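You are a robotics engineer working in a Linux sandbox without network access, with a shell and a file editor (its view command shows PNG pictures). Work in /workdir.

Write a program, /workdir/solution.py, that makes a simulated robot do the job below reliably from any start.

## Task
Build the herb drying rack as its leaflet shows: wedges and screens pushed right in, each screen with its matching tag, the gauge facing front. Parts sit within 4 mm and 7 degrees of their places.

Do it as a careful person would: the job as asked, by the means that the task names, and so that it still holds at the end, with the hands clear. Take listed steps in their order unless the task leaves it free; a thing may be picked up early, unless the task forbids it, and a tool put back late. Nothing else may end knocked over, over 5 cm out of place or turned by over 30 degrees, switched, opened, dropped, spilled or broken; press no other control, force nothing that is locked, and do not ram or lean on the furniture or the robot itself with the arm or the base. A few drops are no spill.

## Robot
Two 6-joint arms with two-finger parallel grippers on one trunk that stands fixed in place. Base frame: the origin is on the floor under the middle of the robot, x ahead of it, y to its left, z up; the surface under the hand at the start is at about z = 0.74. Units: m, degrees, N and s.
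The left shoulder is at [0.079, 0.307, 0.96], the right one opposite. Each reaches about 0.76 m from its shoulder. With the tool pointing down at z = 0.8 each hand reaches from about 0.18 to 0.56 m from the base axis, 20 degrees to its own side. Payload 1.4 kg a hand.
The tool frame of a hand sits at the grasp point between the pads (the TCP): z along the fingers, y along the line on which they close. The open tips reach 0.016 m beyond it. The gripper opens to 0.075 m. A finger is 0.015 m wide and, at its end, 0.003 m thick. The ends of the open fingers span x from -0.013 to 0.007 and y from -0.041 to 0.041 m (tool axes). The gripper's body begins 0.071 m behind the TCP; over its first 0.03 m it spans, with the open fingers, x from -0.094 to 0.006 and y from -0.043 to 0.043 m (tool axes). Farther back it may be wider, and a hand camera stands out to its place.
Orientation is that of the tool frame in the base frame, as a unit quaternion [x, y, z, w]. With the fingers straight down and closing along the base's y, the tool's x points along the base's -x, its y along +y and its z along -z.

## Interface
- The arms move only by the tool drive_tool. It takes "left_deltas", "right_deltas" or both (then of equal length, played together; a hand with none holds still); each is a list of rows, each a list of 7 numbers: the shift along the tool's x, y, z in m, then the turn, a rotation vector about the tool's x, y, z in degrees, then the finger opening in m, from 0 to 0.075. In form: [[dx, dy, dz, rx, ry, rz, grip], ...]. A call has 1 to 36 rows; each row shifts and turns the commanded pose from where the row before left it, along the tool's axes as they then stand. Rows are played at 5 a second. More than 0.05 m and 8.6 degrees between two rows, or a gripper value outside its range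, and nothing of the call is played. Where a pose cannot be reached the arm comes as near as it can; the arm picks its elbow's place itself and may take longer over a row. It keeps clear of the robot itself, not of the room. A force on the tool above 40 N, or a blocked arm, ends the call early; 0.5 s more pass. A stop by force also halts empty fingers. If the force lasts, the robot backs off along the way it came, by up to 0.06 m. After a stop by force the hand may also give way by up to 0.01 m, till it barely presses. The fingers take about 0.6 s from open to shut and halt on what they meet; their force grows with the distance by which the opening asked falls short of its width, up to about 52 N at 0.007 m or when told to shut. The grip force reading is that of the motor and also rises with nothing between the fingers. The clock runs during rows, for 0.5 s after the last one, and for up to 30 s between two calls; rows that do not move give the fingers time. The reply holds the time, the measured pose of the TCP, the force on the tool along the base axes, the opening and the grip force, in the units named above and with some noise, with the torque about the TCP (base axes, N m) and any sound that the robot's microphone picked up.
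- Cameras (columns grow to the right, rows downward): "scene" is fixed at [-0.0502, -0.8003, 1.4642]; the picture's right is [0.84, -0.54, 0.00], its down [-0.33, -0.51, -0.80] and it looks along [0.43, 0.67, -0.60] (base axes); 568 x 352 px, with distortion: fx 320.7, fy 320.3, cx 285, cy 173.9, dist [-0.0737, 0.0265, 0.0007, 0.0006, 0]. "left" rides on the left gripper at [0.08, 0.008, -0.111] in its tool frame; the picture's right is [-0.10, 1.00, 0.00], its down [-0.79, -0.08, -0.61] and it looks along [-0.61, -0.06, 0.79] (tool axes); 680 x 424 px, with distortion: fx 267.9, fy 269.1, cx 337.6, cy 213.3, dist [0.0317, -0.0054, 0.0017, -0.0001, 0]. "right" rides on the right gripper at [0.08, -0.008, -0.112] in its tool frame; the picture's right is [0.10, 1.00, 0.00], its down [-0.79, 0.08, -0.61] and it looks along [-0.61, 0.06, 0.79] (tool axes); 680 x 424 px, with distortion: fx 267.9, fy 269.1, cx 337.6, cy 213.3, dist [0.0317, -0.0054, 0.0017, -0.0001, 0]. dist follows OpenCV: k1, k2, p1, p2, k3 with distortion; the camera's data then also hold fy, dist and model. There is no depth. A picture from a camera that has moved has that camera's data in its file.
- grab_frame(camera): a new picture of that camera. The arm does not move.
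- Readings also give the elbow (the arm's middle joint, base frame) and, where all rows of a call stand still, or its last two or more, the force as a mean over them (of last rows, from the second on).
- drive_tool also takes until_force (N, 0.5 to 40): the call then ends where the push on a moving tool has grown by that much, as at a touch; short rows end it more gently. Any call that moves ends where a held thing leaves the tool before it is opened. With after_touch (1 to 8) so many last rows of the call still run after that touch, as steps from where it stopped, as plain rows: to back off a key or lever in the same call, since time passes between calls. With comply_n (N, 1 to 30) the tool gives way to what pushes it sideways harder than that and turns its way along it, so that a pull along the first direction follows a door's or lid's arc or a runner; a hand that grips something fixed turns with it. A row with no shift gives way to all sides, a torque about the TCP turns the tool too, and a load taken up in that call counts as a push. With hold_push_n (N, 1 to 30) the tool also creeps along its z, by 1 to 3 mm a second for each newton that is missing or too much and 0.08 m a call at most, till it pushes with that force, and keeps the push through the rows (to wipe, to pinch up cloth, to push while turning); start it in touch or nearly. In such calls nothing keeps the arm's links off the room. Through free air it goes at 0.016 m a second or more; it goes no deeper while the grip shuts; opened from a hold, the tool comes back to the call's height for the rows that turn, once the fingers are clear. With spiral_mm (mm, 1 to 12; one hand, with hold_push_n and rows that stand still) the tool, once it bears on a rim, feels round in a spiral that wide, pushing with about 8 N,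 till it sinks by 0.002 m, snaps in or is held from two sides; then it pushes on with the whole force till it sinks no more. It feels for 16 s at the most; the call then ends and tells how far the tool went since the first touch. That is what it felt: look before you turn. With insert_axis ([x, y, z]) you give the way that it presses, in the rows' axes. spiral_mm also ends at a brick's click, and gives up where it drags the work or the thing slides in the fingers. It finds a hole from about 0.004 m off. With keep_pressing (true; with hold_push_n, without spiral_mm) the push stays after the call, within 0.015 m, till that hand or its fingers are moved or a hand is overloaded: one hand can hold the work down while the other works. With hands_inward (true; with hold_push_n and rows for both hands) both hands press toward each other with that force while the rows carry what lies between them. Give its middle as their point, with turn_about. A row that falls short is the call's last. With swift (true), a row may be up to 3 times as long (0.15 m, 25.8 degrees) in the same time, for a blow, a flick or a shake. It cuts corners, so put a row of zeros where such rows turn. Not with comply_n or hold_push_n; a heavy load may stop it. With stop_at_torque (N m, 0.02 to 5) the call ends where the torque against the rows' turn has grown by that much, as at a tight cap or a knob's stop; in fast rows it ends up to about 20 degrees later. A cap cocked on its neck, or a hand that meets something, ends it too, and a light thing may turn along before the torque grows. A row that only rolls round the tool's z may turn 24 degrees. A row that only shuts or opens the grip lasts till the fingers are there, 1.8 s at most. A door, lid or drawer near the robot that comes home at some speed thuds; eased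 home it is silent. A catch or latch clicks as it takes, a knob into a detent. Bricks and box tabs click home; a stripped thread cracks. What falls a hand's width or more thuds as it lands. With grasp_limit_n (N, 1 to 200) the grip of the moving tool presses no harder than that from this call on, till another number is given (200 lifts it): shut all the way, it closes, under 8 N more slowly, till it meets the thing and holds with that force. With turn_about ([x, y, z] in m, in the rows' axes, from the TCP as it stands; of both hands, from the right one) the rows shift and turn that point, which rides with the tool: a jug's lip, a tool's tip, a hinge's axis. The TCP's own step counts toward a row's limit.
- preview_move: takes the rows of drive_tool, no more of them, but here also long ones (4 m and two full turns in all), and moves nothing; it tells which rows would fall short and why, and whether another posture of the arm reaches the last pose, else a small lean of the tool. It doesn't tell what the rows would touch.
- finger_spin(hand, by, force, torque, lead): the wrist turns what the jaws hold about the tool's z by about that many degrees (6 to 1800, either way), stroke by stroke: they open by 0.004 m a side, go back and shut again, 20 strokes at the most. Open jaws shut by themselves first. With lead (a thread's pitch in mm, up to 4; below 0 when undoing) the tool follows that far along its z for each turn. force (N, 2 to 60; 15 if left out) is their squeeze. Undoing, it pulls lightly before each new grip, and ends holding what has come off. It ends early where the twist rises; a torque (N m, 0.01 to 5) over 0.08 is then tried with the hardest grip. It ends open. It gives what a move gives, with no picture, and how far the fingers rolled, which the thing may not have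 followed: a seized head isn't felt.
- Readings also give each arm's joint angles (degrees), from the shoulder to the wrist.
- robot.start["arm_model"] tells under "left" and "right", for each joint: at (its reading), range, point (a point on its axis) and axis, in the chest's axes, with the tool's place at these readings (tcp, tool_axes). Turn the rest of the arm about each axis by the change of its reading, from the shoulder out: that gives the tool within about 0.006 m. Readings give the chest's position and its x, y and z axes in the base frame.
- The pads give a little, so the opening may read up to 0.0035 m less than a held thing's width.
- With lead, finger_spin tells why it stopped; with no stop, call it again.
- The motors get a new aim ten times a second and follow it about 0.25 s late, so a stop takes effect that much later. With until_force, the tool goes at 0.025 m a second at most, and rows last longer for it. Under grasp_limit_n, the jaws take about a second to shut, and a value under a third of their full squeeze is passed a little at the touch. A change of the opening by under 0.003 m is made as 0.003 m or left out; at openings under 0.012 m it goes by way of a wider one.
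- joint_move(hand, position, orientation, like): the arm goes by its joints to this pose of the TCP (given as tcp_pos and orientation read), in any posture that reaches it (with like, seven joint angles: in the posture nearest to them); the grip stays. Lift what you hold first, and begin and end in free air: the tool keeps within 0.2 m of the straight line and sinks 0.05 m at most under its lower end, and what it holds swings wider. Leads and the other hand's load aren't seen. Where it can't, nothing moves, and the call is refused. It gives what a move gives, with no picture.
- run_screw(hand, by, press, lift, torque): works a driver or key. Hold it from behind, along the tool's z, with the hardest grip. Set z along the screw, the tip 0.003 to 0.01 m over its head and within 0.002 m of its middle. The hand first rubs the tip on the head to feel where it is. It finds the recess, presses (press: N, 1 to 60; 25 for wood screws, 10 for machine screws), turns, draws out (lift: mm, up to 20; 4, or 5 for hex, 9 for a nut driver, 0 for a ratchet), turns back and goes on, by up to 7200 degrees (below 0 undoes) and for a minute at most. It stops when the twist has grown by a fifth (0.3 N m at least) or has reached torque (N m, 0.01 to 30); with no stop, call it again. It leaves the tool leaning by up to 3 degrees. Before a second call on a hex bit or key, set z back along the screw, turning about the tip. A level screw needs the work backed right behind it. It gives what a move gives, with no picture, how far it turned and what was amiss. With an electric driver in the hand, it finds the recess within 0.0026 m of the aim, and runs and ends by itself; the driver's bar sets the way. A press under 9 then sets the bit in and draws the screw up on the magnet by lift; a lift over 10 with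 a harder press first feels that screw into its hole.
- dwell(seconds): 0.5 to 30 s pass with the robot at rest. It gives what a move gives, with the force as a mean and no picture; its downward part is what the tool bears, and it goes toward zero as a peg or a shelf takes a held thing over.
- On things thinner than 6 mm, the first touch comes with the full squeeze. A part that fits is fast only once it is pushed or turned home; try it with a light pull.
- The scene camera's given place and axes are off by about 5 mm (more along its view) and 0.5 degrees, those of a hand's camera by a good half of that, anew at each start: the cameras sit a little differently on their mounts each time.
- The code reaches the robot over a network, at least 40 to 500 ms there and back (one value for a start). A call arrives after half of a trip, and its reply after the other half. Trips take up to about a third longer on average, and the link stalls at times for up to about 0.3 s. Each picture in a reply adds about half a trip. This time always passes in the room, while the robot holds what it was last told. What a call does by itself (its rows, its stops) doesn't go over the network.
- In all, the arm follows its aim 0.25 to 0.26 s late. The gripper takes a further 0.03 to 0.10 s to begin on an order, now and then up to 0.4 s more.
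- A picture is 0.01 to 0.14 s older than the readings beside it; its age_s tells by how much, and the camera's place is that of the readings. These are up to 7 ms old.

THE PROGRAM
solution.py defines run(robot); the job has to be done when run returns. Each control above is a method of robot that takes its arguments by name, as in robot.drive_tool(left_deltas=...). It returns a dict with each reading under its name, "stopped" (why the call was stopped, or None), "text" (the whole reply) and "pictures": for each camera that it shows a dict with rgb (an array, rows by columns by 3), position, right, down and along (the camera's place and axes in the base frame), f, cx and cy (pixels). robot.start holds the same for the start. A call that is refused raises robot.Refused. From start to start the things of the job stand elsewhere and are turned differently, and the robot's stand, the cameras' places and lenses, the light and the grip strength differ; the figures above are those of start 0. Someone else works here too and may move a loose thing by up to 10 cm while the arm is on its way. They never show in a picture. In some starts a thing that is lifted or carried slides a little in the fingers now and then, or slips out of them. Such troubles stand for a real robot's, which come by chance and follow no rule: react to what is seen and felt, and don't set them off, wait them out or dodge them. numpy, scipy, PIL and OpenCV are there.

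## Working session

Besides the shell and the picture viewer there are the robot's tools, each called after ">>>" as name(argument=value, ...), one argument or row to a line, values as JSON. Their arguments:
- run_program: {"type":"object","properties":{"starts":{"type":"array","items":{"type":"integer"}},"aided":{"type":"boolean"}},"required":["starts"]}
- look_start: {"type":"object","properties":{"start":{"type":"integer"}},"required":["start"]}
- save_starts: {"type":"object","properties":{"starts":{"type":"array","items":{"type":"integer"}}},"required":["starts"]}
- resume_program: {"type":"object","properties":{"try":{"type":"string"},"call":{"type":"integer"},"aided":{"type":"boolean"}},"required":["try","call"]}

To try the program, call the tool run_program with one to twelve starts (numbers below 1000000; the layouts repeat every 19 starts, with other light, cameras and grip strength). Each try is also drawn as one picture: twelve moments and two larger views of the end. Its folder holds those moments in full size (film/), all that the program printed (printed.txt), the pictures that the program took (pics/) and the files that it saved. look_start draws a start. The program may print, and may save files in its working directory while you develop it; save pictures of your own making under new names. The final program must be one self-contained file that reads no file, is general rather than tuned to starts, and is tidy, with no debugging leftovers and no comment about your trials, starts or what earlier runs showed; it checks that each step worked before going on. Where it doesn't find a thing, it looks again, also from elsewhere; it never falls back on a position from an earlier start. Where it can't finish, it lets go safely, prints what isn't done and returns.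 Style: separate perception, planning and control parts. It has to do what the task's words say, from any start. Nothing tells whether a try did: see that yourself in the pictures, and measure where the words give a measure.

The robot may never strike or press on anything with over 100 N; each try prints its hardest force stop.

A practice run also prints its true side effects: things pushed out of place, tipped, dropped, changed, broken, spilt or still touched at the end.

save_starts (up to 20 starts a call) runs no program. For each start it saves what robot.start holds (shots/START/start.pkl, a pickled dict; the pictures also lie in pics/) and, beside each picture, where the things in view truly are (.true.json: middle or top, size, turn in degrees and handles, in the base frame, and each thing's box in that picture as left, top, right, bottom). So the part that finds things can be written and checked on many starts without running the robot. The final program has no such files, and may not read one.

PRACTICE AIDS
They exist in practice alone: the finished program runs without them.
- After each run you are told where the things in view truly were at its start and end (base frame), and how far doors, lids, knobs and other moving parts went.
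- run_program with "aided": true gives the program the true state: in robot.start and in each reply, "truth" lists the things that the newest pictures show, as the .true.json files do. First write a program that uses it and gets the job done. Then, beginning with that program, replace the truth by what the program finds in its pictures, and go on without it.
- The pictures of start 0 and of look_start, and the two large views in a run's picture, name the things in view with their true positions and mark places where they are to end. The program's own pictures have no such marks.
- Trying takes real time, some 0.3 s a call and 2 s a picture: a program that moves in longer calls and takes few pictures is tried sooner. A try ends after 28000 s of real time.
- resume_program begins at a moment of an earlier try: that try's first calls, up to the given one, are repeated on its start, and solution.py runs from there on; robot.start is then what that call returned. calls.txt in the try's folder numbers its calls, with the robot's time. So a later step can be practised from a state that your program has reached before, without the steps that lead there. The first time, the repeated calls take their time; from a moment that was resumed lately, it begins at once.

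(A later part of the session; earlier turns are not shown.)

```bash
cd /workdir; cat src/44_world*
```

```text
# ==================================================================================================
# Perception: fitting the estimate to pictures
# ==================================================================================================

USUAL_BOARD = shift_mm(445, -40, 752)
BOARD_SPREAD = spread((60, 90, 1), (0.02, 0.02, 5))
SEARCH_ABOVE = 2.5          # pixels of doubt from which edges are no longer matched without a search
EDGE_SIGMAS = (2.5, 2, 1.6, 1.3, 1, 1, 0.8, 0.8)
SURELY_THERE, LIKELY_THERE, HARDLY_THERE = 0.85, 0.6, 0.3
GOOD_FIT = 0.35
GOOD_PICTURE = 0.4
TELLING_EXTENT = 120        # pixels of edges, fewer of which can't tell one pose from another
LARGE_EXTENT = 300
FRESH_GRIP = spread((1.5, 0.5, 1.5), (0.5, 2.5, 0.5))
LIGHT_GRIP = spread((1.2, 0.5, 1.2), (0.5, 0.7, 0.5))
RACK_SHIFT = spread((8, 8, 0), (0, 0, 4))
HEAVY_SLIDE = spread((7, 0.2, 7), (0.2, 12, 0.2))
LIGHT_SLIDE = spread((7, 0.2, 7), (0.2, 0.4, 0.2))
EDGE_ON = 3 * MM            # a large face whose plane is this near to a camera matches any single line


def slide_spread(part):
    return LIGHT_SLIDE if part.shape.small else HEAVY_SLIDE


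def read_tool(reply, side):
    return make_pose(reply[side + "_tcp_pos"], Rotation.from_quat(reply[side + "_orientation"]).as_matrix())


def read_joints(reply, side):
    return solve_joints(invert(ARM_ROOTS[side]) @ read_tool(reply, side))


def hand_hulls(opening):
    """The faces of convex solids that cover a hand's fingers and body."""
    fingers = [(hull + opening / 2 * Y) * (1, side, 1) for hull in FINGER_HULLS for side in (1, -1)]
    return [np.unique(ConvexHull(points).equations.round(6), axis=0) - (0, 0, 0, 0.7 * MM)
            for points in [box_corners(HAND_BODY), *fingers]]


@dataclass
class Fit:
    """How a body's expected look agrees with a picture; extent is its visible edges in pixels."""
    edges: float
    colour: float
    extent: float

    @property
    def score(self):
        return min(self.edges + max(0.4 * self.colour, 0.25 * self.colour), 2 * self.edges)

    @staticmethod
    def joined(fits):
        extent = sum(fit.extent for fit in fits)
        edges, colour = sum(np.array([fit.edges, fit.colour]) * fit.extent for fit in fits) / max(extent, 1)
        return Fit(edges, colour, extent)


class Sight:
    """Everything that can hide something from an arm's camera, as it stands at one moment."""

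    def __init__(self, world, arm):
        self.lens, self.mount = world.lenses[arm], arm.camera.value
        self.bodies = [(body.shape, invert(body.pose)) for body in world.bodies if body.known]
        other = world.other_arm(arm)
        self.own_hulls, self.other_hulls = hand_hulls(arm.opening), hand_hulls(other.opening)
        self.other_tool = other.pose
        behind_hand = (SPHERE_LINKS != 6) | (SPHERE_RADII != HAND_BODY_SPHERE)
        self.spheres = sphere_centres(other.links_at(other.joints))[behind_hand], SPHERE_RADII[behind_hand]

    def behind_arms(self, camera, points):
        hidden = spheres_hide(camera[:3, 3], points, *self.spheres)
        for tool, hulls in ((camera @ invert(self.mount), self.own_hulls), (self.other_tool, self.other_hulls)):
            eye, local = place_of(invert(tool), camera[:3, 3]), transform(invert(tool), points)
            for planes in hulls:
                hidden |= hull_hides(eye, local, planes)
        return hidden

    def behind_bodies(self, camera, points):
        points, hidden = points + 1.5 * MM * unit(camera[:3, 3] - points), np.zeros(len(points), bool)
        for shape, back in self.bodies:
            eye, local = place_of(back, camera[:3, 3]), transform(back, points)
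            near = boxes_hide(eye, local, shape.bounds) & ~hidden
            hidden[near] = boxes_hide(eye, local[near], shape.boxes)
        return hidden

    def sees(self, camera, points, free=None):
        """Which points are in view; a picture's free pixels may stand in for the arms."""
        local = transform(invert(camera), points)
        seen = self.lens.shows(local)
        if seen.any():
            seen[seen] = ~self.behind_arms(camera, points[seen]) if free is None else free.take(self.lens.cells(local[seen]))
            seen[seen] = ~self.behind_bodies(camera, points[seen])
        return seen

    def visible(self, camera, body, samples, free=None):
        return samples[self.sees(camera, transform(body.pose, samples.lifted()), free)]

    def hidden_sketch(self, camera, body):
        return [self.behind_bodies(camera, transform(body.pose, samples.lifted())) for samples, _ in body.shape.sketch]

    def free_pixels(self, camera):
        lens = self.lens
        grid = np.stack(np.meshgrid(np.arange(1.5, lens.width, 4), np.arange(1.5, lens.height, 4)), -1)
        hidden = self.behind_arms(camera, transform(camera, lens.rays(grid).reshape(-1, 3))).reshape(grid.shape[:2])
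        hidden = cv2.resize(hidden.astype(np.uint8), (lens.width, lens.height), interpolation=cv2.INTER_NEAREST)
        return lens.usable & (hidden == 0)


class World:
    """What is believed about the robot and the things, and how pictures improve that."""

    def __init__(self, start):
        self.estimate = Estimate()
        self.rng = np.random.default_rng(0)
        self.robot = self.estimate.add(Frame(None, invert(USUAL_BOARD)), np.zeros(6))
        self.estimate.loosen(self.robot, BOARD_SPREAD, np.eye(4))
        self.arms, self.lenses = [Arm(side, self.robot) for side in SIDES], {}
        for arm in self.arms:
            data = start["pictures"][arm.side]
            axes = Rotation.from_matrix(np.column_stack([data["right"], data["down"], data["along"]])).as_matrix()
            arm.camera.value = invert(read_tool(start, arm.side)) @ make_pose(data["position"], axes)
            arm.joints = read_joints(start, arm.side)
            self.estimate.add(arm.parent, ROOT_ERROR_SPREAD)
            self.estimate.add(arm, JOINT_ERROR_SPREAD)
            self.estimate.add(arm.camera, CAMERA_ERROR_SPREAD)
            self.lenses[arm] = Lens(data)
        self.board = Body("work board", board_shape())
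        self.bodies = [self.board]
        self.base = self.add(Body("rack base", base_shape(), None, BASE_PLACE), spread((0.7, 0.7, 0.1), (0, 0, 0.2)))
        self.searching = True           # whether there may be parts in places that aren't known
        self.disturbed = False          # whether the rack has been touched
        self.seats = leaflet_seats()
        self.parts = [self.add(Part(seat.kind), np.zeros(6)) for seat in self.seats]

    def add(self, body, spreads):
        self.bodies.append(body)
        return self.estimate.add(body, spreads)

    def lose(self, part):
        """Takes a part, and all that it holds, to be no longer where it was."""
        for other in self.held_by(part):
            self.lose(other)
        if part.seat is not None:
            part.seat.part, part.seat.done = None, False
        part.value, part.lost_at = part.pose, part.centre
        part.parent, part.seat, part.known = None, None, False

    def holders_of(self, seat):
        return [holder.part for holder in seat.holders] or [self.base]

    def held_by(self, part):
        return [other for other in self.parts if other.seat is not None and part.seat in other.seat.holders]

    def other_arm(self, arm):
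        return next(other for other in self.arms if other is not arm)

    def load_of(self, arm):
        return next((body for body in self.bodies if body.parent is arm), None)

    @property
    def rack(self):
        return [self.base, *(part for part in self.parts if part.seat and not part.held)]

    def sway_modes(self):
        """The groups of seated parts that lean together, each with the change of all unknowns for a radian."""
        seated = self.rack[1:]
        frames = [part for part in seated if not part.seat.holders]
        for group in [seated] if len(seated) > len(frames) else [[frame] for frame in frames]:
            mode = np.zeros(self.estimate.size)
            for part in (part for part in group if len(part.seat.holders) != 1):
                _, y, z = part.pose[:3, 3]
                twist = (0, SWAY_PIVOT, -y, 1, 0, 0) if part in frames else (0, SWAY_PIVOT - z, 0, 0, 0, 0)
                mode[part.slot] = adjoint(invert(part.pose)) @ (twist - part.jacobian(len(mode)) @ mode)
            yield group, mode

    def doubt_seating(self, part, distance):
        """Allows for a part having moved in its seat, above all along its way."""
        self.estimate.loosen(part, distance * np.pad(np.abs(part.kind.way) + 0.1, (0, 3), constant_values=1.3), part.pose)

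    def touch_rack(self):
        """Allows for the rack, and what slides in it, having been moved a little."""
        self.disturbed = True
        self.estimate.loosen(self.base, 0.05 * RACK_SHIFT, self.base.pose)
        for part in self.rack[1:]:
            self.doubt_seating(part, 0.5 * MM * part.kind.slides)
        for _, mode in self.sway_modes():
            self.estimate.covariance += (0.2 * DEG) ** 2 * np.outer(mode, mode)

    def picture(self, arm, rgb):
        return Picture(rgb, self.lenses[arm], arm, Sight(self, arm).free_pixels(arm.camera.pose))

    def fit_of(self, picture, body, sight=None):
        sight, camera = sight or Sight(self, picture.arm), picture.pose
        edges, faces = (sight.visible(camera, body, samples, picture.free).moved(body.pose)
                        for samples in (body.shape.edges, body.shape.sketch[1][0]))
        if len(edges) < 8:
            return Fit(0.0, 0.0, 0.0)
        _, normals, _, _, along = edge_geometry(picture.lens, camera, edges)
        bins = direction_bins(normals[:, 0], normals[:, 1])
        evidence = picture.edge_evidence(bins, transform(invert(camera), edges.points), 1)
        colour = sum(picture.paint_evidence(paint, transform(invert(camera), faces.points[faces.labels == paint]), 1).sum()
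                     for paint in np.unique(faces.labels))
        return Fit(evidence @ along / along.sum(), colour / max(len(faces), 5), along.sum() * body.shape.spacing)

    def _doubt(self, arm, edges, covariance):
        """By how many pixels edges may lie from where they are expected, at one standard deviation."""
        rows = edge_geometry(self.lenses[arm], arm.camera.pose, edges)[2]
        return float(np.sqrt(np.percentile(((rows @ covariance) * rows).sum(1), 80)))

    def _search(self, picture, sight, bodies, covariance, doubt):
        """The move, in the board's frame, that best lays a rigid group of bodies on a picture."""
        picture.pose, axes = picture.arm.camera.pose, make_pose(bodies[0].centre)
        mapping = adjoint(invert(axes))
        root = np.linalg.cholesky(mapping @ covariance @ mapping.T + 1e-12 * np.eye(6))
        placed = [(body.shape, invert(axes) @ body.pose, sight.hidden_sketch(picture.pose, body)) for body in bodies]
        gain = 400 if bodies[0] is self.board else 50 / bodies[0].shape.radius

        def score(rows, sigma):
            changes = axes @ twist_pose(rows @ root.T)
            fit = sum(match_scores(shape, changes @ pose, picture, sigma, hidden) * shape.radius for shape, pose, hidden in placed)
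            return gain * fit - 0.5 * (rows ** 2).sum(1)

        coarsest = max(doubt, 5) if bodies[0] is self.board else 5
        sigmas = [sigma for sigma in (16, 8, 4, 2) if sigma < coarsest for _ in range(4)]
        samples = self.rng.normal(size=(int(np.clip(500 * doubt, 2000, 8000)), 6))
        best = climb_peaks(score, samples, np.full(6, 0.8), sigmas + [2, 2], self.rng, 2 * len(sigmas) - 4)[0][0]
        return axes @ twist_pose(root @ best) @ invert(axes)

    def _rough_fit(self, picture, sight, bodies, values, correction, forced):
        """Searches for a group of bodies, led by the first, if its place in the picture is in doubt;
        returns the new correction."""
        arm, estimate, frame = picture.arm, self.estimate, bodies[0]
        edges = [sight.visible(arm.camera.pose, body, body.shape.sketch[0][0]).moved(body.pose) for body in bodies]
        bodies, edges = [b for b, e in zip(bodies, edges) if len(e) > 15 or b is self.board], Samples.joined(edges)
        if not bodies or len(edges) < 15:
            return correction
        unknowns = slice(0, estimate.size) if frame is self.board else frame.slot
        prior = estimate.covariance[unknowns, unknowns]
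        jacobian = estimate.relative_jacobian(frame, arm.camera)[:, unknowns]
        covariance = jacobian @ prior @ jacobian.T
        doubt = self._doubt(arm, edges, covariance)
        if doubt < SEARCH_ABOVE and not forced:
            return correction
        change = self._search(picture, sight, bodies, covariance * (4 if forced else 1), doubt)
        wanted, correction = invert(arm.camera.pose) @ change @ frame.pose, correction.copy()
        for _ in range(4):
            jacobian = estimate.relative_jacobian(frame, arm.camera, frame.pose)[:, unknowns]
            missing = pose_twist(invert(frame.pose) @ arm.camera.pose @ wanted) + jacobian @ correction[unknowns]
            correction[unknowns] = prior @ jacobian.T @ np.linalg.solve(jacobian @ prior @ jacobian.T + 1e-10 * np.eye(6), missing)
            estimate.apply(values, correction)
        return correction

    def _fit_edges(self, picture, bodies, forced):
        """Moves all unknowns to where the bodies' edges lie on the picture's; returns their covariance."""
        arm, estimate = picture.arm, self.estimate
        values, correction, sight = estimate.values(), np.zeros(estimate.size), Sight(self, arm)
        for body in bodies:
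            group = [b for b in bodies if not b.held] if body is self.board else [body]
            correction = self._rough_fit(picture, sight, group, values, correction, forced and body is self.board)
        for step, sigma in enumerate(EDGE_SIGMAS):
            if step % 4 == 0:
                sight = Sight(self, arm)
                seen = [(body, sight.visible(arm.camera.pose, body, body.shape.edges)) for body in bodies]
            information, pull = np.zeros((estimate.size, estimate.size)), np.zeros(estimate.size)
            for body, edges in seen:
                if len(edges) >= 8:
                    matrix, vector = edge_equations(picture, arm.camera.pose, body, edges, sigma)
                    jacobian = estimate.relative_jacobian(body, arm.camera)
                    information += jacobian.T @ matrix @ jacobian
                    pull += jacobian.T @ vector
            covariance = estimate.narrowed(information)
            correction = covariance @ (pull + information @ correction)
            estimate.apply(values, correction)
        picture.pose = arm.camera.pose
        return covariance

    def _match(self, picture):
        """Fits the estimate to a picture.  Bodies that aren't where they were thought to be are left
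        out.  Sets picture.fits, and returns whether the picture could be matched at all."""
        values, bodies = self.estimate.values(), [body for body in self.bodies if body.known]
        forced = False
        for _ in range(4):
            covariance = self._fit_edges(picture, bodies, forced)
            sight = Sight(self, picture.arm)
            fits = {body: self.fit_of(picture, body, sight) for body in bodies}
            picture.fits.update(fits)
            matched = Fit.joined(fits.values()).edges > GOOD_PICTURE
            astray = [body for body in bodies[1:] if fits[body].extent and fits[body].score < GOOD_FIT]
            if matched and not astray:
                self.estimate.covariance = covariance
                return True
            self.estimate.apply(values, np.zeros(self.estimate.size))
            if forced and not matched and not astray:
                break
            if matched or forced:
                bodies = [body for body in bodies if body not in astray]
            forced = not matched
        picture.pose = picture.arm.camera.pose
        return False

    def _mode_scores(self, picture, group, modes):
        """Rates rows of amounts of some changes of the unknowns by how well a group of bodies then fits a picture."""
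        sight = Sight(self, picture.arm)
        placed = [(body.shape, body.pose, modes @ body.jacobian(self.estimate.size).T, sight.hidden_sketch(picture.pose, body))
                  for body in group]
        return lambda rows, sigma: sum(shape.radius * match_scores(shape, twist_pose(rows @ twists) @ pose, picture, sigma, hidden)
                                       for shape, pose, twists, hidden in placed)

    def _follow_sway(self, picture):
        """Leans the seated parts to where a picture shows them."""
        angles = np.linspace(-5, 5, 81) * DEG
        for group, mode in self.sway_modes():
            angle = angles[np.argmax(self._mode_scores(picture, group, mode[None])(angles[:, None], 2) - 0.1 * np.abs(angles))]
            self.estimate.apply(self.estimate.values(), angle * mode)
            self.estimate.covariance += (0.1 * DEG + min(abs(angle), 0.3 * DEG)) ** 2 * np.outer(mode, mode)

    def _follow_rack(self, picture):
        """Slides the base over the board to where a picture shows the rack."""
        modes = np.vstack([(np.eye(self.estimate.size)[self.base.slot] * RACK_SHIFT[:, None])[RACK_SHIFT > 0],
                           *(2 * DEG * mode for _, mode in self.sway_modes())])
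        fit = self._mode_scores(picture, [body for body in self.rack if not body.shape.small], modes)
        samples = self.rng.normal(size=(6000, len(modes))) * self.rng.choice([0.3, 1], (6000, len(modes)))
        rows, _ = climb_peaks(lambda rows, sigma: fit(rows, sigma) - 0.002 * length(rows), samples, np.full(len(modes), 0.4),
                              [8, 4, 4, 4, 2, 2, 2, 2], self.rng, 8)
        self.estimate.apply(self.estimate.values(), rows[0] @ modes)
        self.estimate.covariance += 0.1 ** 2 * modes.T @ modes

    def _drawn_value(self, picture, part):
        """A pose along its seat in which a picture shows a part, if that is clearly not its own, or None."""
        mode, shifts = np.zeros(self.estimate.size), np.arange(-25, 10, 0.5) * MM
        mode[part.slot] = np.pad(part.kind.way, (0, 3))
        group = [part, *(other for other in self.held_by(part) if not other.held)]
        shift = shifts[np.argmax(self._mode_scores(picture, group, mode[None])(shifts[:, None], 2) - 0.2 * np.abs(shifts))]
        return part.value @ make_pose(shift * part.kind.way) if abs(shift) > 1.2 * MM else None

    def _redraw(self, part, value):
        part.value = value
        self.doubt_seating(part, 1 * MM)

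    def _slid_value(self, picture, part, slide):
        """A pose between the fingers that looks unlike a held part's own and explains a picture clearly better, or None."""
        def values(rows):
            return PAD @ twist_pose(rows * slide) @ invert(PAD) @ part.value

        def score(rows, sigma):
            heights = np.tile(place_of(invert(values(rows)), eye), 2) - part.shape.bounds
            edge_on = np.exp(-(heights / EDGE_ON) ** 2).sum(1) * (not part.shape.small)
            oddness = 0.01 * length(rows) + 0.01 * np.abs((rows * slide)[:, :3] @ unit(PAD[:3, 3] - eye)) / MM + 0.5 * edge_on
            return match_scores(part.shape, part.parent.pose @ values(rows), picture, sigma) - oddness

        def pixels(value):
            return picture.lens.pixels(transform(invert(picture.arm.camera.value) @ value, part.shape.probes))

        eye = picture.arm.camera.value[:3, 3]
        samples = self.rng.normal(size=(30000, 6)) * self.rng.choice([0.3, 1], (30000, 6))
        rows, scores = climb_peaks(score, samples, np.array([0.3, 2, 0.3, 2, 0.2, 2]), [4, 2, 2, 2, 2, 2, 2], self.rng, 16)
        unlike = np.percentile(length(pixels(values(rows[0])) - pixels(part.value)), 70) > SEARCH_ABOVE
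        return values(rows[0]) if unlike and scores[0] > score(np.zeros((1, 6)), 2)[0] + 0.06 else None

    def doubt_grip(self, part, seen):
        """Allows for a held part having slid: if its own hand's camera has seen it, only along that line of sight."""
        if seen:
            sight = make_pose(part.centre, aligning(Z, unit(part.centre - part.parent.camera.pose[:3, 3])))
            self.estimate.loosen(part, spread((0, 0, 4 if part.shape.small else 1), 0), sight)
        else:
            self.estimate.loosen(part, 0.7 * slide_spread(part), part.parent.pose @ PAD)

    def _reconsider(self, picture, belief, change, bodies, least):
        """Matches a picture anew after a change to the belief before it, and keeps that if some bodies fit clearly better."""
        former = self.estimate.belief(), picture.matched, dict(picture.fits)
        self.estimate.restore(belief)
        picture.pose = picture.arm.camera.pose
        change()
        changed = self.estimate.belief()
        picture.matched = self._match(picture)
        before, after = (Fit.joined([fits[body] for body in bodies]).score for fits in (former[2], picture.fits))
        if after > max(before + 0.05, least):
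            return changed
        self.estimate.restore(former[0])
        picture.pose, picture.matched, picture.fits = picture.arm.camera.pose, *former[1:]
        return belief

    def fuse(self, picture):
        """Improves the estimate with a new picture, which may show that a part has slid in its seat or in
        the fingers, or that the rack has moved."""
        def fits_badly(body):
            return picture.fits[body].extent > LARGE_EXTENT and not (picture.matched and picture.fits[body].score > LIKELY_THERE)

        self._follow_sway(picture)
        belief, held = self.estimate.belief(), self.load_of(picture.arm)
        picture.matched = self._match(picture)
        for part in self.rack[1:]:
            value = self._drawn_value(picture, part) if picture.matched and part.kind.slides and fits_badly(part) else None
            if value is not None:
                belief = self._reconsider(picture, belief, partial(self._redraw, part, value), [part], GOOD_PICTURE)
        if self.disturbed and any(map(fits_badly, self.rack)):
            belief = self._reconsider(picture, belief, partial(self._follow_rack, picture), list(picture.fits), 0.0)
        if held is not None and held.seat is None and not 0 < picture.fits[held].extent < TELLING_EXTENT:
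            turned = not held.shape.small and picture.fits[held].edges < LIKELY_THERE
            value = self._slid_value(picture, held, HEAVY_SLIDE if turned else LIGHT_SLIDE)
            if value is not None:
                regrip = partial(self.estimate.reset, held, held.parent, value, FRESH_GRIP if turned else LIGHT_GRIP, held.parent.pose @ PAD)
                self._reconsider(picture, belief, regrip, [held], LIKELY_THERE)

    def lay_on(self, pictures, part, pose, spreads):
        """Takes a part to lie near a pose, fits it to earlier pictures, and returns how well they show it."""
        axes, row, information = make_pose(place_of(pose, part.shape.centre)), np.zeros(6), np.eye(6)
        root = adjoint(axes) * spreads
        part.parent, part.value, part.known = None, pose, True
        sight = Sight(self, self.arms[0])
        seen = [(picture, sight.visible(picture.pose, part, part.shape.edges, picture.free)) for picture in pictures]
        for sigma in EDGE_SIGMAS:
            information, pull = np.eye(6), -row
            for picture, edges in seen:
                if len(edges) >= 8:
                    matrix, vector = edge_equations(picture, picture.pose, part, edges, sigma)
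                    information, pull = information + root.T @ matrix @ root, pull + root.T @ vector
            row = row + np.linalg.solve(information, pull)
            part.value = axes @ twist_pose(spreads * row) @ invert(axes) @ pose
        self.estimate.reset(part, None, part.value, spreads * np.minimum(0.3 + 2 * np.sqrt(np.diag(np.linalg.inv(information))), 1), axes)
        sight = Sight(self, self.arms[0])
        return Fit.joined([self.fit_of(picture, part, sight) for picture in pictures])
```

```bash
cd /workdir; cat src/46_find* src/52_grips* | head -c 29000
```

```text
# ==================================================================================================
# Perception: finding parts that lie about
# ==================================================================================================

TABLE_LEVEL = -BOARD_THICKNESS * MM
WORK_AREA = np.array([[-260, -600], [260, 520]]) * MM
LYING_FLAT = spread((2, 2, 0.15), (0.2, 0.2, 3))
LYING_ASKEW = spread(2, 4)
IN_HOLDER = spread((0.8, 0.8, 0.4), (0.3, 0.3, 1))
PICTURES_PER_POSE = 4


class Ground:
    """The heights of all that a loose part could lie on, as far as it begins below a ceiling."""
    CELL = 2 * MM

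    def __init__(self, world, part, ceiling=0.0):
        self.origin = WORK_AREA[0] - 0.15
        self.heights = np.full(((WORK_AREA[1] + 0.15 - self.origin) / self.CELL).astype(int), TABLE_LEVEL, np.float32)
        solids = [transform(body.pose, box_corners(box)) for body in world.bodies for box in body.shape.boxes
                  if body.known and body is not part and not body.held]
        for corners in sorted(solids, key=lambda corners: corners[:, 2].max()):
            if corners[:, 2].min() < max(ceiling, 30 * MM):
                outline = np.rint((corners[:, :2] - self.origin) / self.CELL).astype(np.int32)[:, ::-1]
                cv2.fillConvexPoly(self.heights, cv2.convexHull(outline), float(corners[:, 2].max()))
        self.heights = cv2.erode(self.heights, np.ones((3, 3)))

    def under(self, points):
        cells = np.clip(np.rint((points[..., :2] - self.origin) / self.CELL).astype(int), 0, np.array(self.heights.shape) - 1)
        return self.heights[cells[..., 0], cells[..., 1]]

    def dropped(self, points, poses):
        """The poses, raised or lowered till one of some points on them touches."""
        points = applied(poses[:, :3], np.pad(points, ((0, 0), (0, 1)), constant_values=1))
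        return shifted(poses, (self.under(points) - points[..., 2]).max(-1)[..., None] * Z)


def area_grid(spacing):
    return np.stack(np.meshgrid(*(np.arange(low, high, spacing) for low, high in WORK_AREA.T)), -1).reshape(-1, 2)


def near_board(world, places):
    return (np.abs(places) < world.board.shape.bounds[0, 3:5] + 40 * MM).all(1)


def colour_map(shape, pictures, places, ground):
    """How much some pictures show a shape's paints over places on the ground."""
    levels = [place_of(pose, shape.mass_centre)[2] for pose, _ in shape.rests]
    results, paints = [], np.unique(shape.sketch[1][0].labels)
    for level in (min(levels), min(max(levels), 30 * MM)):
        points = np.column_stack([places, ground.under(places) + level])
        totals, counts = np.zeros(len(places)), np.ones(len(places))
        for picture in pictures:
            local = transform(invert(picture.pose), points)
            totals += np.max([picture.paint_evidence(paint, local, 2, shape.small) for paint in paints], 0)
            counts += picture.shows(points)
        results.append(totals / counts)
    return np.max(results, 0)


def view_scores(shape, poses, pictures, sigma):
    """How well a shape at many poses explains the pictures that show each pose best."""
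    centres = place_of(poses, shape.centre)
    weights = np.array([p.shows(centres) * np.minimum(0.25 / length(centres - p.pose[:3, 3]), 1) ** 2 for p in pictures])
    weights[weights < np.sort(weights, 0)[-min(len(pictures), PICTURES_PER_POSE)]] = 0
    scores = np.zeros(len(poses))
    for picture, weight in zip(pictures, weights):
        if weight.any():
            scores[weight > 0] += weight[weight > 0] * match_scores(shape, poses[weight > 0], picture, sigma)
    return scores / (weights.sum(0) + 0.35)


def lying_places(world, part, pictures, near=None, reach=0.15):
    """Poses in which a part might lie, best first, each with its score and the spread to give it.
    The search covers the whole work area, or the reach around and below a point.  A part that has gone
    missing may have fallen, and so lie in more ways than one that was laid out."""
    shape, rng, fallen = part.shape, world.rng, part.lost_at is not None
    ground = Ground(world, part, 0.0 if near is None else near[2])
    twins = np.array([other.centre for other in world.parts if other.kind is part.kind and other.known]).reshape(-1, 3)
    ways = [(pose, steady) for pose, steady in shape.rests if pose[2, 2] > 0.99 or fallen or not part.kind.level]
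    rests, supports = np.array([pose for pose, _ in ways]), shape.probes[:90]
    likelihoods = np.array([steady + 20 * DEG * shape.small + 40 * DEG * (pose[2, 2] > 0.99) for pose, steady in ways])
    large, places = not shape.small, area_grid(5 * MM)
    if near is not None:
        places = places[np.argsort(length(places - near[:2]))[:int(np.pi * (reach / (5 * MM)) ** 2)]]
    odds = np.exp((4 if large else 6) * colour_map(shape, pictures, places, ground))
    odds *= np.where(ground.under(places) > 1 * MM, 0.7 if fallen else 0.1, 1) * np.where(near_board(world, places), 1, 0.2)
    count = min(16000, 3000 + 12 * len(places)) if large else min(30000, 16000 + 6 * len(places))
    samples = np.column_stack([places[rng.choice(len(places), count, p=odds / odds.sum())] + rng.normal(0, 3 * MM, (count, 2)),
                               rng.normal(0, DEG, (count, 2)) * rng.choice([0, 0, 4, 10 * fallen] if large else [0, 0, 18], (count, 1)),
                               rng.uniform(-np.pi, np.pi, count),
                               rng.choice(len(rests), count, p=likelihoods / likelihoods.sum())])

    def poses_of(rows, lean=1):
        upright = turn(Z, rows[:, 4]) @ rests[np.rint(rows[:, 5]).astype(int)]
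        leaning = turn(X, lean * rows[:, 2]) @ turn(Y, lean * rows[:, 3]) @ upright
        return ground.dropped(supports, shifted(leaning, np.pad(rows[:, :2], ((0, 0), (0, 1)))))

    def score(rows, sigma):
        poses = poses_of(rows)
        raised = place_of(poses, shape.mass_centre)[:, 2] - rests[np.rint(rows[:, 5]).astype(int), 2] @ [*shape.mass_centre, 1]
        taken = (length((place_of(poses, shape.centre)[:, None] - twins) * (1, 1, 0.5)) < 22 * MM).any(1)
        return (view_scores(shape, poses, pictures, sigma) - taken - (0.04 if fallen else 0.12) * (raised > 6 * MM)
                - 0.08 * length(rows[:, 2:4]))

    widths = np.array([15 * MM, 15 * MM, 2 * DEG, 2 * DEG, 12 * DEG, 1e-6] if large else
                      [7 * MM, 7 * MM, 6 * DEG, 6 * DEG, 25 * DEG, 1e-6])
    sigmas = [8, 8, 8, 4, 4, 4, 2, 2, 2, 2] if large else [4, 4, 2, 2, 2, 2, 1, 1, 1, 1]
    rows, scores = climb_peaks(score, samples, widths, sigmas, rng, 10 + count // 600)
    result = []
    for pose, flat, value in zip(poses_of(rows), poses_of(rows, 0), scores):
        under = ground.under(transform(flat, shape.mass_centre + 8 * MM * sphere_directions(12)))
        level = np.ptp(under) < 1 * MM and gap_between(pose, flat)[1] < 8 * DEG and gap_between(pose, flat)[0] < 6 * MM
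        result.append((flat, value, LYING_FLAT) if level else (pose, value, LYING_ASKEW))
    for pose in HOLDER_POSES.get(part.name, ()):
        if near is None or length(pose[:2, 3] - near[:2]) < reach:
            result.append((pose, view_scores(shape, pose[None], pictures, 2)[0] + 0.1, IN_HOLDER))
    return sorted(result, key=lambda place: -place[1])


def distinct_places(places, count, distance, angle=np.pi):
    """The first few places of a list that differ from each other by a distance or an angle."""
    result = []
    for place in places:
        gaps = [gap_between(place[0], other[0]) for other in result]
        if len(result) < count and all(shift > distance or turned > angle for shift, turned in gaps):
            result.append(place)
    return result


def best_place(world, part, close, others, near):
    """Lays a part where it best explains some close pictures of the ground near a point; returns that fit."""
    part.known = False
    places = distinct_places(lying_places(world, part, close + others, near, 35 * MM), 4, 4 * MM, 12 * DEG)
    scores = [world.lay_on(close, part, pose, spreads).score + 0.3 * score for pose, score, spreads in places]
    pose, _, spreads = places[np.argmax(scores)]
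    return world.lay_on(close, part, pose, spreads)


# ==================================================================================================
# Planning: grips, and the way of a part to its seat
# ==================================================================================================

SPARE_OPENING = 10 * MM     # by how much the fingers are wider than a part when they pass it
APPROACH = 24 * MM          # the straight last stretch of a hand's way to a grip
LIFT = 26 * MM
HOVER = 7 * MM              # how far from the mouth of its seat a part is brought
PAD_POINTS = np.array([(x, 0, z) for z in range(-8, 16, 2) for x in range(6, min(z, 15) - 19, -2)]) * MM
LEAST_ROOM, GOOD_ROOM = 2.5 * DEG, 12 * DEG
LEAST_GAP, GOOD_GAP = 0.7 * MM, 6 * MM
FAILURE_COST, REGRIP_COST, HANDOVER_COST, CLASH_COST = 0.5, 1.0, 1.6, 100.0
MISTRUST = 0.04
HANDS_APART = 20 * MM
FIRM_HOLD, WEAK_HOLD = 12, 2        # pad points on a part
NO_POSTURES = np.zeros((0, 6))


@dataclass
class Grips:
    """One grip or many: the tool's pose in the part's axes, the width held, the length of the straight
    approach, a cost, and the index of the arm."""
    tool: np.ndarray
    width: np.ndarray
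    approach: np.ndarray
    cost: np.ndarray
    arm: np.ndarray

    def __len__(self):
        return len(self.cost)

    def __getitem__(self, chosen):
        return Grips(*(values[chosen] for values in vars(self).values()))

    @staticmethod
    def joined(groups):
        return Grips(*map(np.concatenate, zip(*(vars(group).values() for group in groups))))


def pad_cover(shape, tool, width):
    """How many pad points of the finger with fewer lie on a shape."""
    return min((box_distance(transform(tool, PAD_POINTS + side * (width / 2 - 1.5 * MM) * Y), shape.boxes).min(1) < 0).sum()
               for side in (1, -1))


def pinch_grips(shape, pinch):
    """The grips on a pair of faces in which the hand is clear of the rest of the shape."""
    width, spots, solids = pinch.width * MM, np.array(pinch.spots, float), Solids([(np.eye(4), shape.boxes)])
    facing = np.array([make_pose(rotation=aligning(Y, side * pinch.normal)) for side in (1, -1)])
    turned = facing[:, None] @ turn(Y, np.arange(0, 360, 5) * DEG)
    tools = (make_pose(spots[:, :3] * MM)[:, None, None, None] @ turned[:, :, None] @ make_pose(-PAD_SPOTS)).reshape(-1, 4, 4)
    count = len(tools)
    grips = Grips(tools, np.full(count, width), np.full(count, APPROACH), np.repeat(spots[:, 3], count // len(spots)), np.zeros(count, int))

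    def clear(opening, back, gap):
        points, radii = hand_spheres(opening)
        tools = grips.tool @ make_pose(np.multiply.outer(back, -Z))
        return np.concatenate([solids.clearance(transform(batch, points), radii, 2 * gap) > gap for batch in batches(tools)])

    for spare, back in ((4 * MM, 0), (SPARE_OPENING, 0), (SPARE_OPENING, APPROACH)):
        grips = grips[clear(width + spare, back, 1 * MM)]
    for _ in range(5):
        grips.approach += 15 * MM * ~clear(0.0, grips.approach, 7 * MM)
    covers = np.array([pad_cover(shape, tool, width) for tool in grips.tool])
    grips.cost += FIRM_HOLD / np.maximum(covers, 1) + grips.approach
    return grips[covers >= (WEAK_HOLD + 2 if pinch.by_tips else FIRM_HOLD)]


def present_grip(part):
    """A held part's grip as it has turned out, and how many pad points it has on the part."""
    grip = part.grip
    in_plane = pose_twist(invert(grip.tool @ PAD) @ invert(part.value) @ PAD) * (1, 0, 1, 0, 1, 0)
    cover = pad_cover(part.shape, grip.tool @ PAD @ twist_pose(in_plane) @ invert(PAD), grip.width)
    return replace(grip, tool=invert(part.value), cost=FIRM_HOLD / max(cover, 1)), cover


@cache
def kind_grips(kind):
    """All grips on a kind of part, for each of the arms."""
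    grips = Grips.joined([pinch_grips(kind.shape, pinch) for pinch in kind.pinches])
    return Grips.joined([grips, replace(grips, arm=grips.arm + 1)])


@dataclass(eq=False)
class Station:
    """A pose in which a part is taken or let go, the shift from there to free air, and the level of
    the ground.  At a seat, `short` is how far the part then still has to be pushed, and `attitude` how
    it is turned from the seat's axes; in the air, it goes from hand to hand."""
    pose: np.ndarray
    out: np.ndarray
    cost: float = 0.0
    floor: float = TABLE_LEVEL
    seat: Seat = None
    short: float = 0.0
    attitude: np.ndarray = None
    in_air: bool = False

    def tool_poses(self, grips):
        """For each grip, the tool's poses from the approach with open fingers to free air with the part."""
        there, back = self.pose @ grips.tool, np.multiply.outer(grips.approach, -Z)
        return np.stack([there @ make_pose(back), there @ make_pose(back / 2), there,
                         shifted(there, self.out / 3), shifted(there, self.out)], -3)


@dataclass
class Transfer:
    """One move of a part in one grip; `cost` counts the onward moves to its seat as well."""
    arm: Arm
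    grip: Grips
    source: Station
    target: Station
    cost: float
    onward: object = None


def seat_pose(world, seat):
    """Where a seat is, going by the parts that hold it."""
    if not seat.holders:
        return world.base.pose @ seat.nominal
    poses = [holder.part.pose @ invert(holder.nominal) @ seat.nominal for holder in seat.holders]
    if len(poses) == 1:
        return poses[0]
    right, left = (place_of(pose, side * FRAME_OFFSET * MM * Y) for pose, side in zip(poses, (-1, 1)))
    rotation = blend(*poses, [0.5])[0, :3, :3]
    return make_pose((left + right) / 2, aligning(rotation[:, 1], unit(left - right)) @ rotation)


def sway_at(world, seat):
    """How far the leaning of the rack has shifted a seat."""
    return (seat_pose(world, seat) - world.base.pose @ seat.nominal)[:3, 3]


def misfit(world, part):
    """How far a part sticks out of its seat, and by what distance and angle it is off in all."""
    home, centre = seat_pose(world, part.seat), make_pose(part.shape.centre)
    return (place_of(home, part.shape.centre) - part.centre) @ home[:3, :3] @ part.kind.way, *gap_between(home @ centre, part.pose @ centre)


def assume_seated(world, part, seat, short, doubt):
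    """Takes a part to be in a seat, and to stick out of it by about some distance."""
    part.seat, seat.part, holder, way = seat, part, world.holders_of(seat)[0], part.kind.way
    play = spread(0.6 + np.abs(way) * doubt / MM, 1 + doubt / MM if part.shape.small else 0.35)
    world.estimate.reset(part, holder, invert(holder.pose) @ seat_pose(world, seat) @ make_pose(-short * way), play)


def seat_stations(world, seat):
    kind, pose = seat.kind, seat_pose(world, seat)
    return [Station(pose @ make_pose(kind.offset(short)) @ turn(Y, lean) @ symmetry,
                    pose[:3, :3] @ (kind.offset(kind.depth + HOVER) - kind.offset(short)),
                    0.4 * (short > 0) + 0.4 * (lean != 0), seat=seat, short=short, attitude=turn(Y, lean) @ symmetry)
            for short in kind.shortfalls for lean in kind.leans for symmetry in kind.symmetries]


def resting_stations(world, part, count=260):
    """Free places on the board, and ways to lie there, for a part that has to be gripped anew."""
    shape, ground, rng, tries = part.shape, Ground(world, part), world.rng, 20 * count
    ways = [(pose, steady) for pose, steady in shape.rests if pose[2, 2] > 0.99 or not part.kind.level]
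    picks = rng.integers(len(ways), size=tries)
    rests, steadiness = (np.array(column)[picks] for column in zip(*ways))
    places = rng.uniform(-1, 1, (tries, 3)) * (world.board.shape.bounds[0, 3:] - 20 * MM) * (1, 1, 0)
    poses = make_pose(places) @ turn(Z, rng.uniform(-np.pi, np.pi, tries)) @ rests
    outline = shape.probes + (25 if shape.small else 8) * MM * unit(shape.probes - shape.centre)
    footing = shape.mass_centre + 0.6 * (shape.corners - shape.mass_centre) + 10 * MM * unit(shape.corners - shape.mass_centre)
    free = (ground.under(transform(poses, outline)).max(1) < 1 * MM) & (ground.under(transform(poses, footing)).min(1) > -1 * MM)
    return [Station(pose, LIFT * Z, REGRIP_COST + (8 * DEG / steady) ** 2, 0.0)
            for pose, steady in zip(poses[free][:count], steadiness[free])]


def handover_stations(world, part, solids, count=200):
    """Poses in free air, between the arms, for a part to change hands in."""
    rng, shape = world.rng, part.shape
    turns = turn(Z, rng.uniform(-np.pi, np.pi, 3 * count))
    if not (part.kind.level and part.pose[2, 2] > 0.7):
        turns = turns @ turn(X, np.arccos(rng.uniform(-1, 1, 3 * count))) @ turns[::-1]
    places = rng.uniform((0.3, -0.12, 0.88), (0.5, 0.12, 1.1), (3 * count, 3))
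    poses = world.robot.pose @ make_pose(places) @ turns @ make_pose(-shape.centre)
    free = solids.clearance(transform(poses, shape.probes), np.zeros(len(shape.probes))) > 0.9 * AMPLE
    return [Station(pose, 0 * Z, HANDOVER_COST, in_air=True) for pose in poses[free][:count]]


def shortfall_cost(value, least, good):
    return np.where(value > least, 0.6 * np.clip((good - value) / (good - least), 0, 1) ** 2, np.inf)


def reach_costs(world, station, grips):
    """How awkward each grip is at a station, going by the joints, the ground and the robot's stand alone."""
    costs = np.full(len(grips), np.inf)
    heights = station.pose[2] @ grips.tool
    lowest = (heights[:, :3] @ HAND_OUTLINE.T).min(1) + heights[:, 3] - np.abs(heights[:, 1]) * grips.width / 2
    cameras = transform(invert(world.robot.pose) @ station.pose, place_of(grips.tool, CAMERA_SPHERE[:3]))
    free = (lowest > station.floor + LEAST_GAP) & (box_distance(cameras, STAND).min(1) > CAMERA_SPHERE[3])
    for index, arm in enumerate(world.arms):
        chosen = (grips.arm == index) & free
        joints = solve_joints(invert(arm.parent.pose) @ station.tool_poses(grips[chosen])[:, ::2])
        costs[chosen] = shortfall_cost(joint_room(joints - arm.errors(arm.joints)).min(1), LEAST_ROOM, GOOD_ROOM)
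    return costs


def gap_costs(spaces, station, grips):
    """How tight each grip is at a station; `spaces` has each arm's room without the part."""
    costs = np.zeros(len(grips))
    for index, width in set(zip(grips.arm, grips.width)):
        chosen, space = (grips.arm == index) & (grips.width == width), spaces[index]
        joints = space.arm.joints_for(station.tool_poses(grips[chosen]))
        gaps = np.hstack([space.clearance(rows.reshape(-1, 6), opening, limit=GOOD_GAP).reshape(len(rows), -1)
                          for rows, opening in ((joints[:, :3], width + SPARE_OPENING), (joints[:, 3:], width))])
        costs[chosen] = shortfall_cost(gaps.min(1), LEAST_GAP, GOOD_GAP)
    return costs


def workable(world, part, station):
    """Whether a held part can be brought to a station as it sits in the fingers."""
    arm, (grip, cover) = part.parent, present_grip(part)
    joints, space = arm.joints_for(station.tool_poses(grip)), Space(world, arm, {part: None}, NO_POSTURES)
    gap = min(space.clearance(joints[:3], grip.width + SPARE_OPENING / 2).min(), space.clearance(joints[3:], grip.width).min())
    return gap > -1 * MM and joint_room(joints).min() > 0 and (cover >= WEAK_HOLD or station.seat is None)


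def hand_clashes(grips):
    """For each pair of grips, a prohibitive cost unless two hands can have them at once."""
    centres, radii = transform(grips.tool, HAND_LUMPS[:, :3]), HAND_LUMPS[:, 3]
    gaps = np.array([sphere_gaps(centres, radii, own, radii) for own in centres])
    return CLASH_COST * ((gaps < HANDS_APART) | (grips.arm[:, None] == grips.arm))


class Chains:
    """The ways of moving a part from the first of some stations to one at a seat, with changes of grip
    at the others.  costs has a row for each station and a column for each grip; clearances are added to
    it only as far as they come to matter, and each check at a station makes its unchecked grips seem dearer."""

    def __init__(self, world, part, stations, grips):
        self.world, self.stations, self.grips = world, stations, grips
        self.spaces = [Space(world, arm, {part: None}, NO_POSTURES) for arm in world.arms]
        self.costs = np.array([reach_costs(world, station, grips) for station in stations])
        self.checked, self.mistrust, self.clashes = np.zeros(self.costs.shape, bool), defaultdict(float), None

    def check(self, station, columns):
        fresh = columns[np.isfinite(self.costs[station, columns]) & ~self.checked[station, columns]]
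        self.costs[station, fresh] += gap_costs(self.spaces, self.stations[station], self.grips[fresh]) - self.mistrust[station]
        self.checked[station, fresh] = True
        self.costs[station, ~self.checked[station]] += MISTRUST
        self.mistrust[station] += MISTRUST

    def widen(self, stations):
        """Adds stations for changing grip, and keeps only a varied choice of the grips."""
        rng = self.world.rng
        chosen = set(rng.choice(len(self.grips), 250))
        for station, costs in enumerate(self.costs):
            some = np.argsort(costs + self.grips.cost + rng.exponential(2, len(costs)))[:400 // len(self.costs) + 250]
            self.check(station, some)
            chosen.update(some[np.isfinite(costs[some])][:120])
        chosen = sorted(chosen)
        self.grips, self.stations = self.grips[chosen], self.stations + stations
        self.costs = np.vstack([self.costs[:, chosen], *(reach_costs(self.world, station, self.grips) for station in stations)])
        self.checked, self.clashes = np.pad(self.checked[:, chosen], ((0, len(stations)), (0, 0))), hand_clashes(self.grips)

    def _changes(self, arrived):
        """From the costs of arriving at each station with each grip: for each grip, the least cost of
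        going on with it, and the station and the former grip for that."""
        columns = np.arange(len(self.grips))
        former, totals = np.zeros(arrived.shape, int), np.full(arrived.shape, np.inf)
        for row, station in enumerate(self.stations):
            givers = np.flatnonzero(arrived[row] < CLASH_COST)
            if row and station.seat is None and len(givers):
                options = arrived[row, givers, None] + (self.clashes[givers] if station.in_air else 0)
                former[row], totals[row] = givers[options.argmin(0)], options.min(0) + self.costs[row]
        rows = totals.argmin(0)
        return totals[rows, columns] + self.grips.cost, (rows, former[rows, columns])

    def _cheapest(self, most_moves):
        """The cheapest moves, each as the indices of its two stations and its grip, and their cost."""
        extra, ends = np.array([[s.cost] for s in self.stations]), np.array([[s.seat is not None] for s in self.stations])
        holding, layers, chain, cost = self.costs[0] + self.grips.cost, [], [], CLASH_COST
        while True:
            arrived = holding + self.costs + extra
            target, grip = np.unravel_index(np.where(ends, arrived, np.inf).argmin(), arrived.shape)
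            if ends[target] and arrived[target, grip] < cost:
                chain, cost = [], arrived[target, grip]
                for sources, former in reversed(layers):
                    chain.insert(0, (sources[grip], target, grip))
                    target, grip = sources[grip], former[grip]
                chain.insert(0, (0, target, grip))
            if len(layers) + 1 == most_moves:
                return chain, cost
            holding, layer = self._changes(arrived)
            layers.append(layer)

    def _arms_clash(self, station, pair):
        spheres = []
        for grip in (self.grips[column] for column in pair):
            arm = self.world.arms[grip.arm]
            centres, radii = coarse_spheres(arm, arm.joints_for(station.tool_poses(grip)[:3]), grip.width + SPARE_OPENING)
            spheres += [centres.reshape(-1, 3), radii.ravel()]
        return sphere_gaps(*spheres) < HANDS_APART

    def _confirm(self, chain):
        """Checks what is still unchecked of a chain and of some like it; returns whether nothing was."""
        confirmed = True
        for source, target, grip in chain:
            pair = [source, target]
            for station in pair if not self.checked[pair, grip].all() else ():
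                totals = np.where(self.checked[pair].all(0), np.inf, self.costs[pair].sum(0) + self.grips.cost)
                self.check(station, np.union1d(np.argsort(totals)[:24], grip))
                confirmed = False
        for (_, station, giver), (_, _, taker) in zip(chain, chain[1:]):
            if self.stations[station].in_air and self._arms_clash(self.stations[station], (giver, taker)):
                self.clashes[giver, taker], confirmed = CLASH_COST, False
                self.costs[station] += 0.02
        return confirmed

    def best(self, most_moves, worst=CLASH_COST):
        """The first transfer of the best chain, or None if there is none below some cost."""
        for _ in range(150):
            chain, cost = self._cheapest(most_moves)
            if cost >= worst:
                break
            if self._confirm(chain):
                transfer = None
                for source, target, column in reversed(chain):
                    grip = self.grips[column]
                    transfer = Transfer(self.world.arms[grip.arm], grip, self.stations[source], self.stations[target], cost, transfer)
                return transfer
        return None


def shunning(grips, failed):
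    """The grips, with those made dearer that are like some that have failed."""
    likeness = sum((gap_between(grip.tool, grips.tool)[1] < 12 * DEG) & (grips.arm == grip.arm) for grip in failed)
    return replace(grips, cost=grips.cost + FAILURE_COST * likeness ** 2)


def plan_transfer(world, part, seat):
    """The next move of a part, held or not, on its best way to a seat, or None."""
    grips = kind_grips(part.kind)
    if part.held:
        grips = Grips.joined([replace(present_grip(part)[0], cost=np.float64(0))[None], grips])
    chains = Chains(world, part, [Station(part.pose, LIFT * Z), *seat_stations(world, seat)], shunning(grips, seat.failed_grips))
    if part.held:
        shunned, chains.grips.cost[0] = chains.grips.cost[0], 0.0
        chains.costs[0], chains.checked[:, 0] = np.inf, True
        chains.costs[:, 0] = [0.0] + [shunned if workable(world, part, station) else np.inf for station in chains.stations[1:]]
    direct = chains.best(1)
    if direct is not None and direct.cost < REGRIP_COST + 0.7:
        return direct
    chains.widen(resting_stations(world, part) + handover_stations(world, part, chains.spaces[0].solids))
    return chains.best(3, direct.cost if direct else CLASH_COST) or direct


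def plan_in_seat(world, part, kind, start, end, short=0.0):
    stations = [Station(start, 0 * Z), Station(end, (start - end)[:3, 3], seat=part.seat, short=short, attitude=np.eye(4))]
    return Chains(world, part, stations, shunning(kind_grips(kind), part.seat.failed_grips)).best(1)


def plan_push(world, part):
    """How a part that sits badly is set straight and, unless that takes a squeeze, pushed home; or None."""
    short = max(misfit(world, part)[0], 0.0) if part.kind.clamp else 0.0
    return plan_in_seat(world, part, part.kind, part.pose, seat_pose(world, part.seat) @ make_pose(-short * part.kind.way), short)


def plan_squeeze(world, part):
    """How a part is squeezed home, so that the rack ends upright; or None."""
    start = seat_pose(world, part.seat) @ make_pose(-misfit(world, part)[0] / 2 * part.kind.way)
    return plan_in_seat(world, part, part.kind.clamp, start, world.base.pose @ part.seat.nominal)


def plan_setting_aside(world, part):
    """A station at which a held part can be let go: a resting place, or else one as low as may be."""
    resting = sorted(resting_stations(world, part), key=lambda station: station.cost)
    raised = (replace(station, pose=shifted(station.pose, height * Z)) for height in np.arange(0, 60, 15) * MM for station in resting)
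    return next((station for station in raised if workable(world, part, station)), None)


class Course:
    """The straight way of a held part to a station at its seat, by the estimate as it stands.
    Distances are counted back from the station."""

    def __init__(self, world, part, station):
        self.world, self.part, self.station, self.seat, kind = world, part, station, station.seat, part.kind
        self.holders = world.holders_of(self.seat)
        self.short, self.mouth = station.short, kind.depth - station.short
        self.tips = np.array(kind.tips) * MM

    @property
    def way(self):
        return seat_pose(self.world, self.seat)[:3, :3] @ self.part.kind.way

    def pose(self, distance):
        return seat_pose(self.world, self.seat) @ make_pose(self.part.kind.offset(distance + self.short)) @ self.station.attitude

    def tool(self, distance):
```

```bash
cd /workdir; cat src/46_find* src/52_grips* | tail -c +29001
```

```text
        return self.pose(distance) @ invert(self.part.value)

    @property
    def sideways(self):
        return abs(self.way[1]) > 0.7

    @property
    def yielding(self):
        """Whether the seat is easily moved by what goes into it."""
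        return self.sideways or any(holder.kind.slides for holder in self.seat.holders)

    def give(self):
        """How far the seat may still sway away from a push."""
        return max(LARGEST_SWAY - sway_at(self.world, self.seat) @ self.way, 0.0) * self.sideways

    def held_tips(self):
        return transform(self.part.value, self.tips)

    def push(self, force):
        return self.held_tips().mean(0), force * self.way

    def remaining(self):
        """How far the hindmost tip still has to go."""
        return ((transform(self.pose(0), self.tips) - transform(self.part.pose, self.tips)) @ self.way).max()

    def astray(self):
        """How far the tips are beside their way."""
        return length((transform(self.pose(self.remaining()), self.tips) - transform(self.part.pose, self.tips)).mean(0))
```

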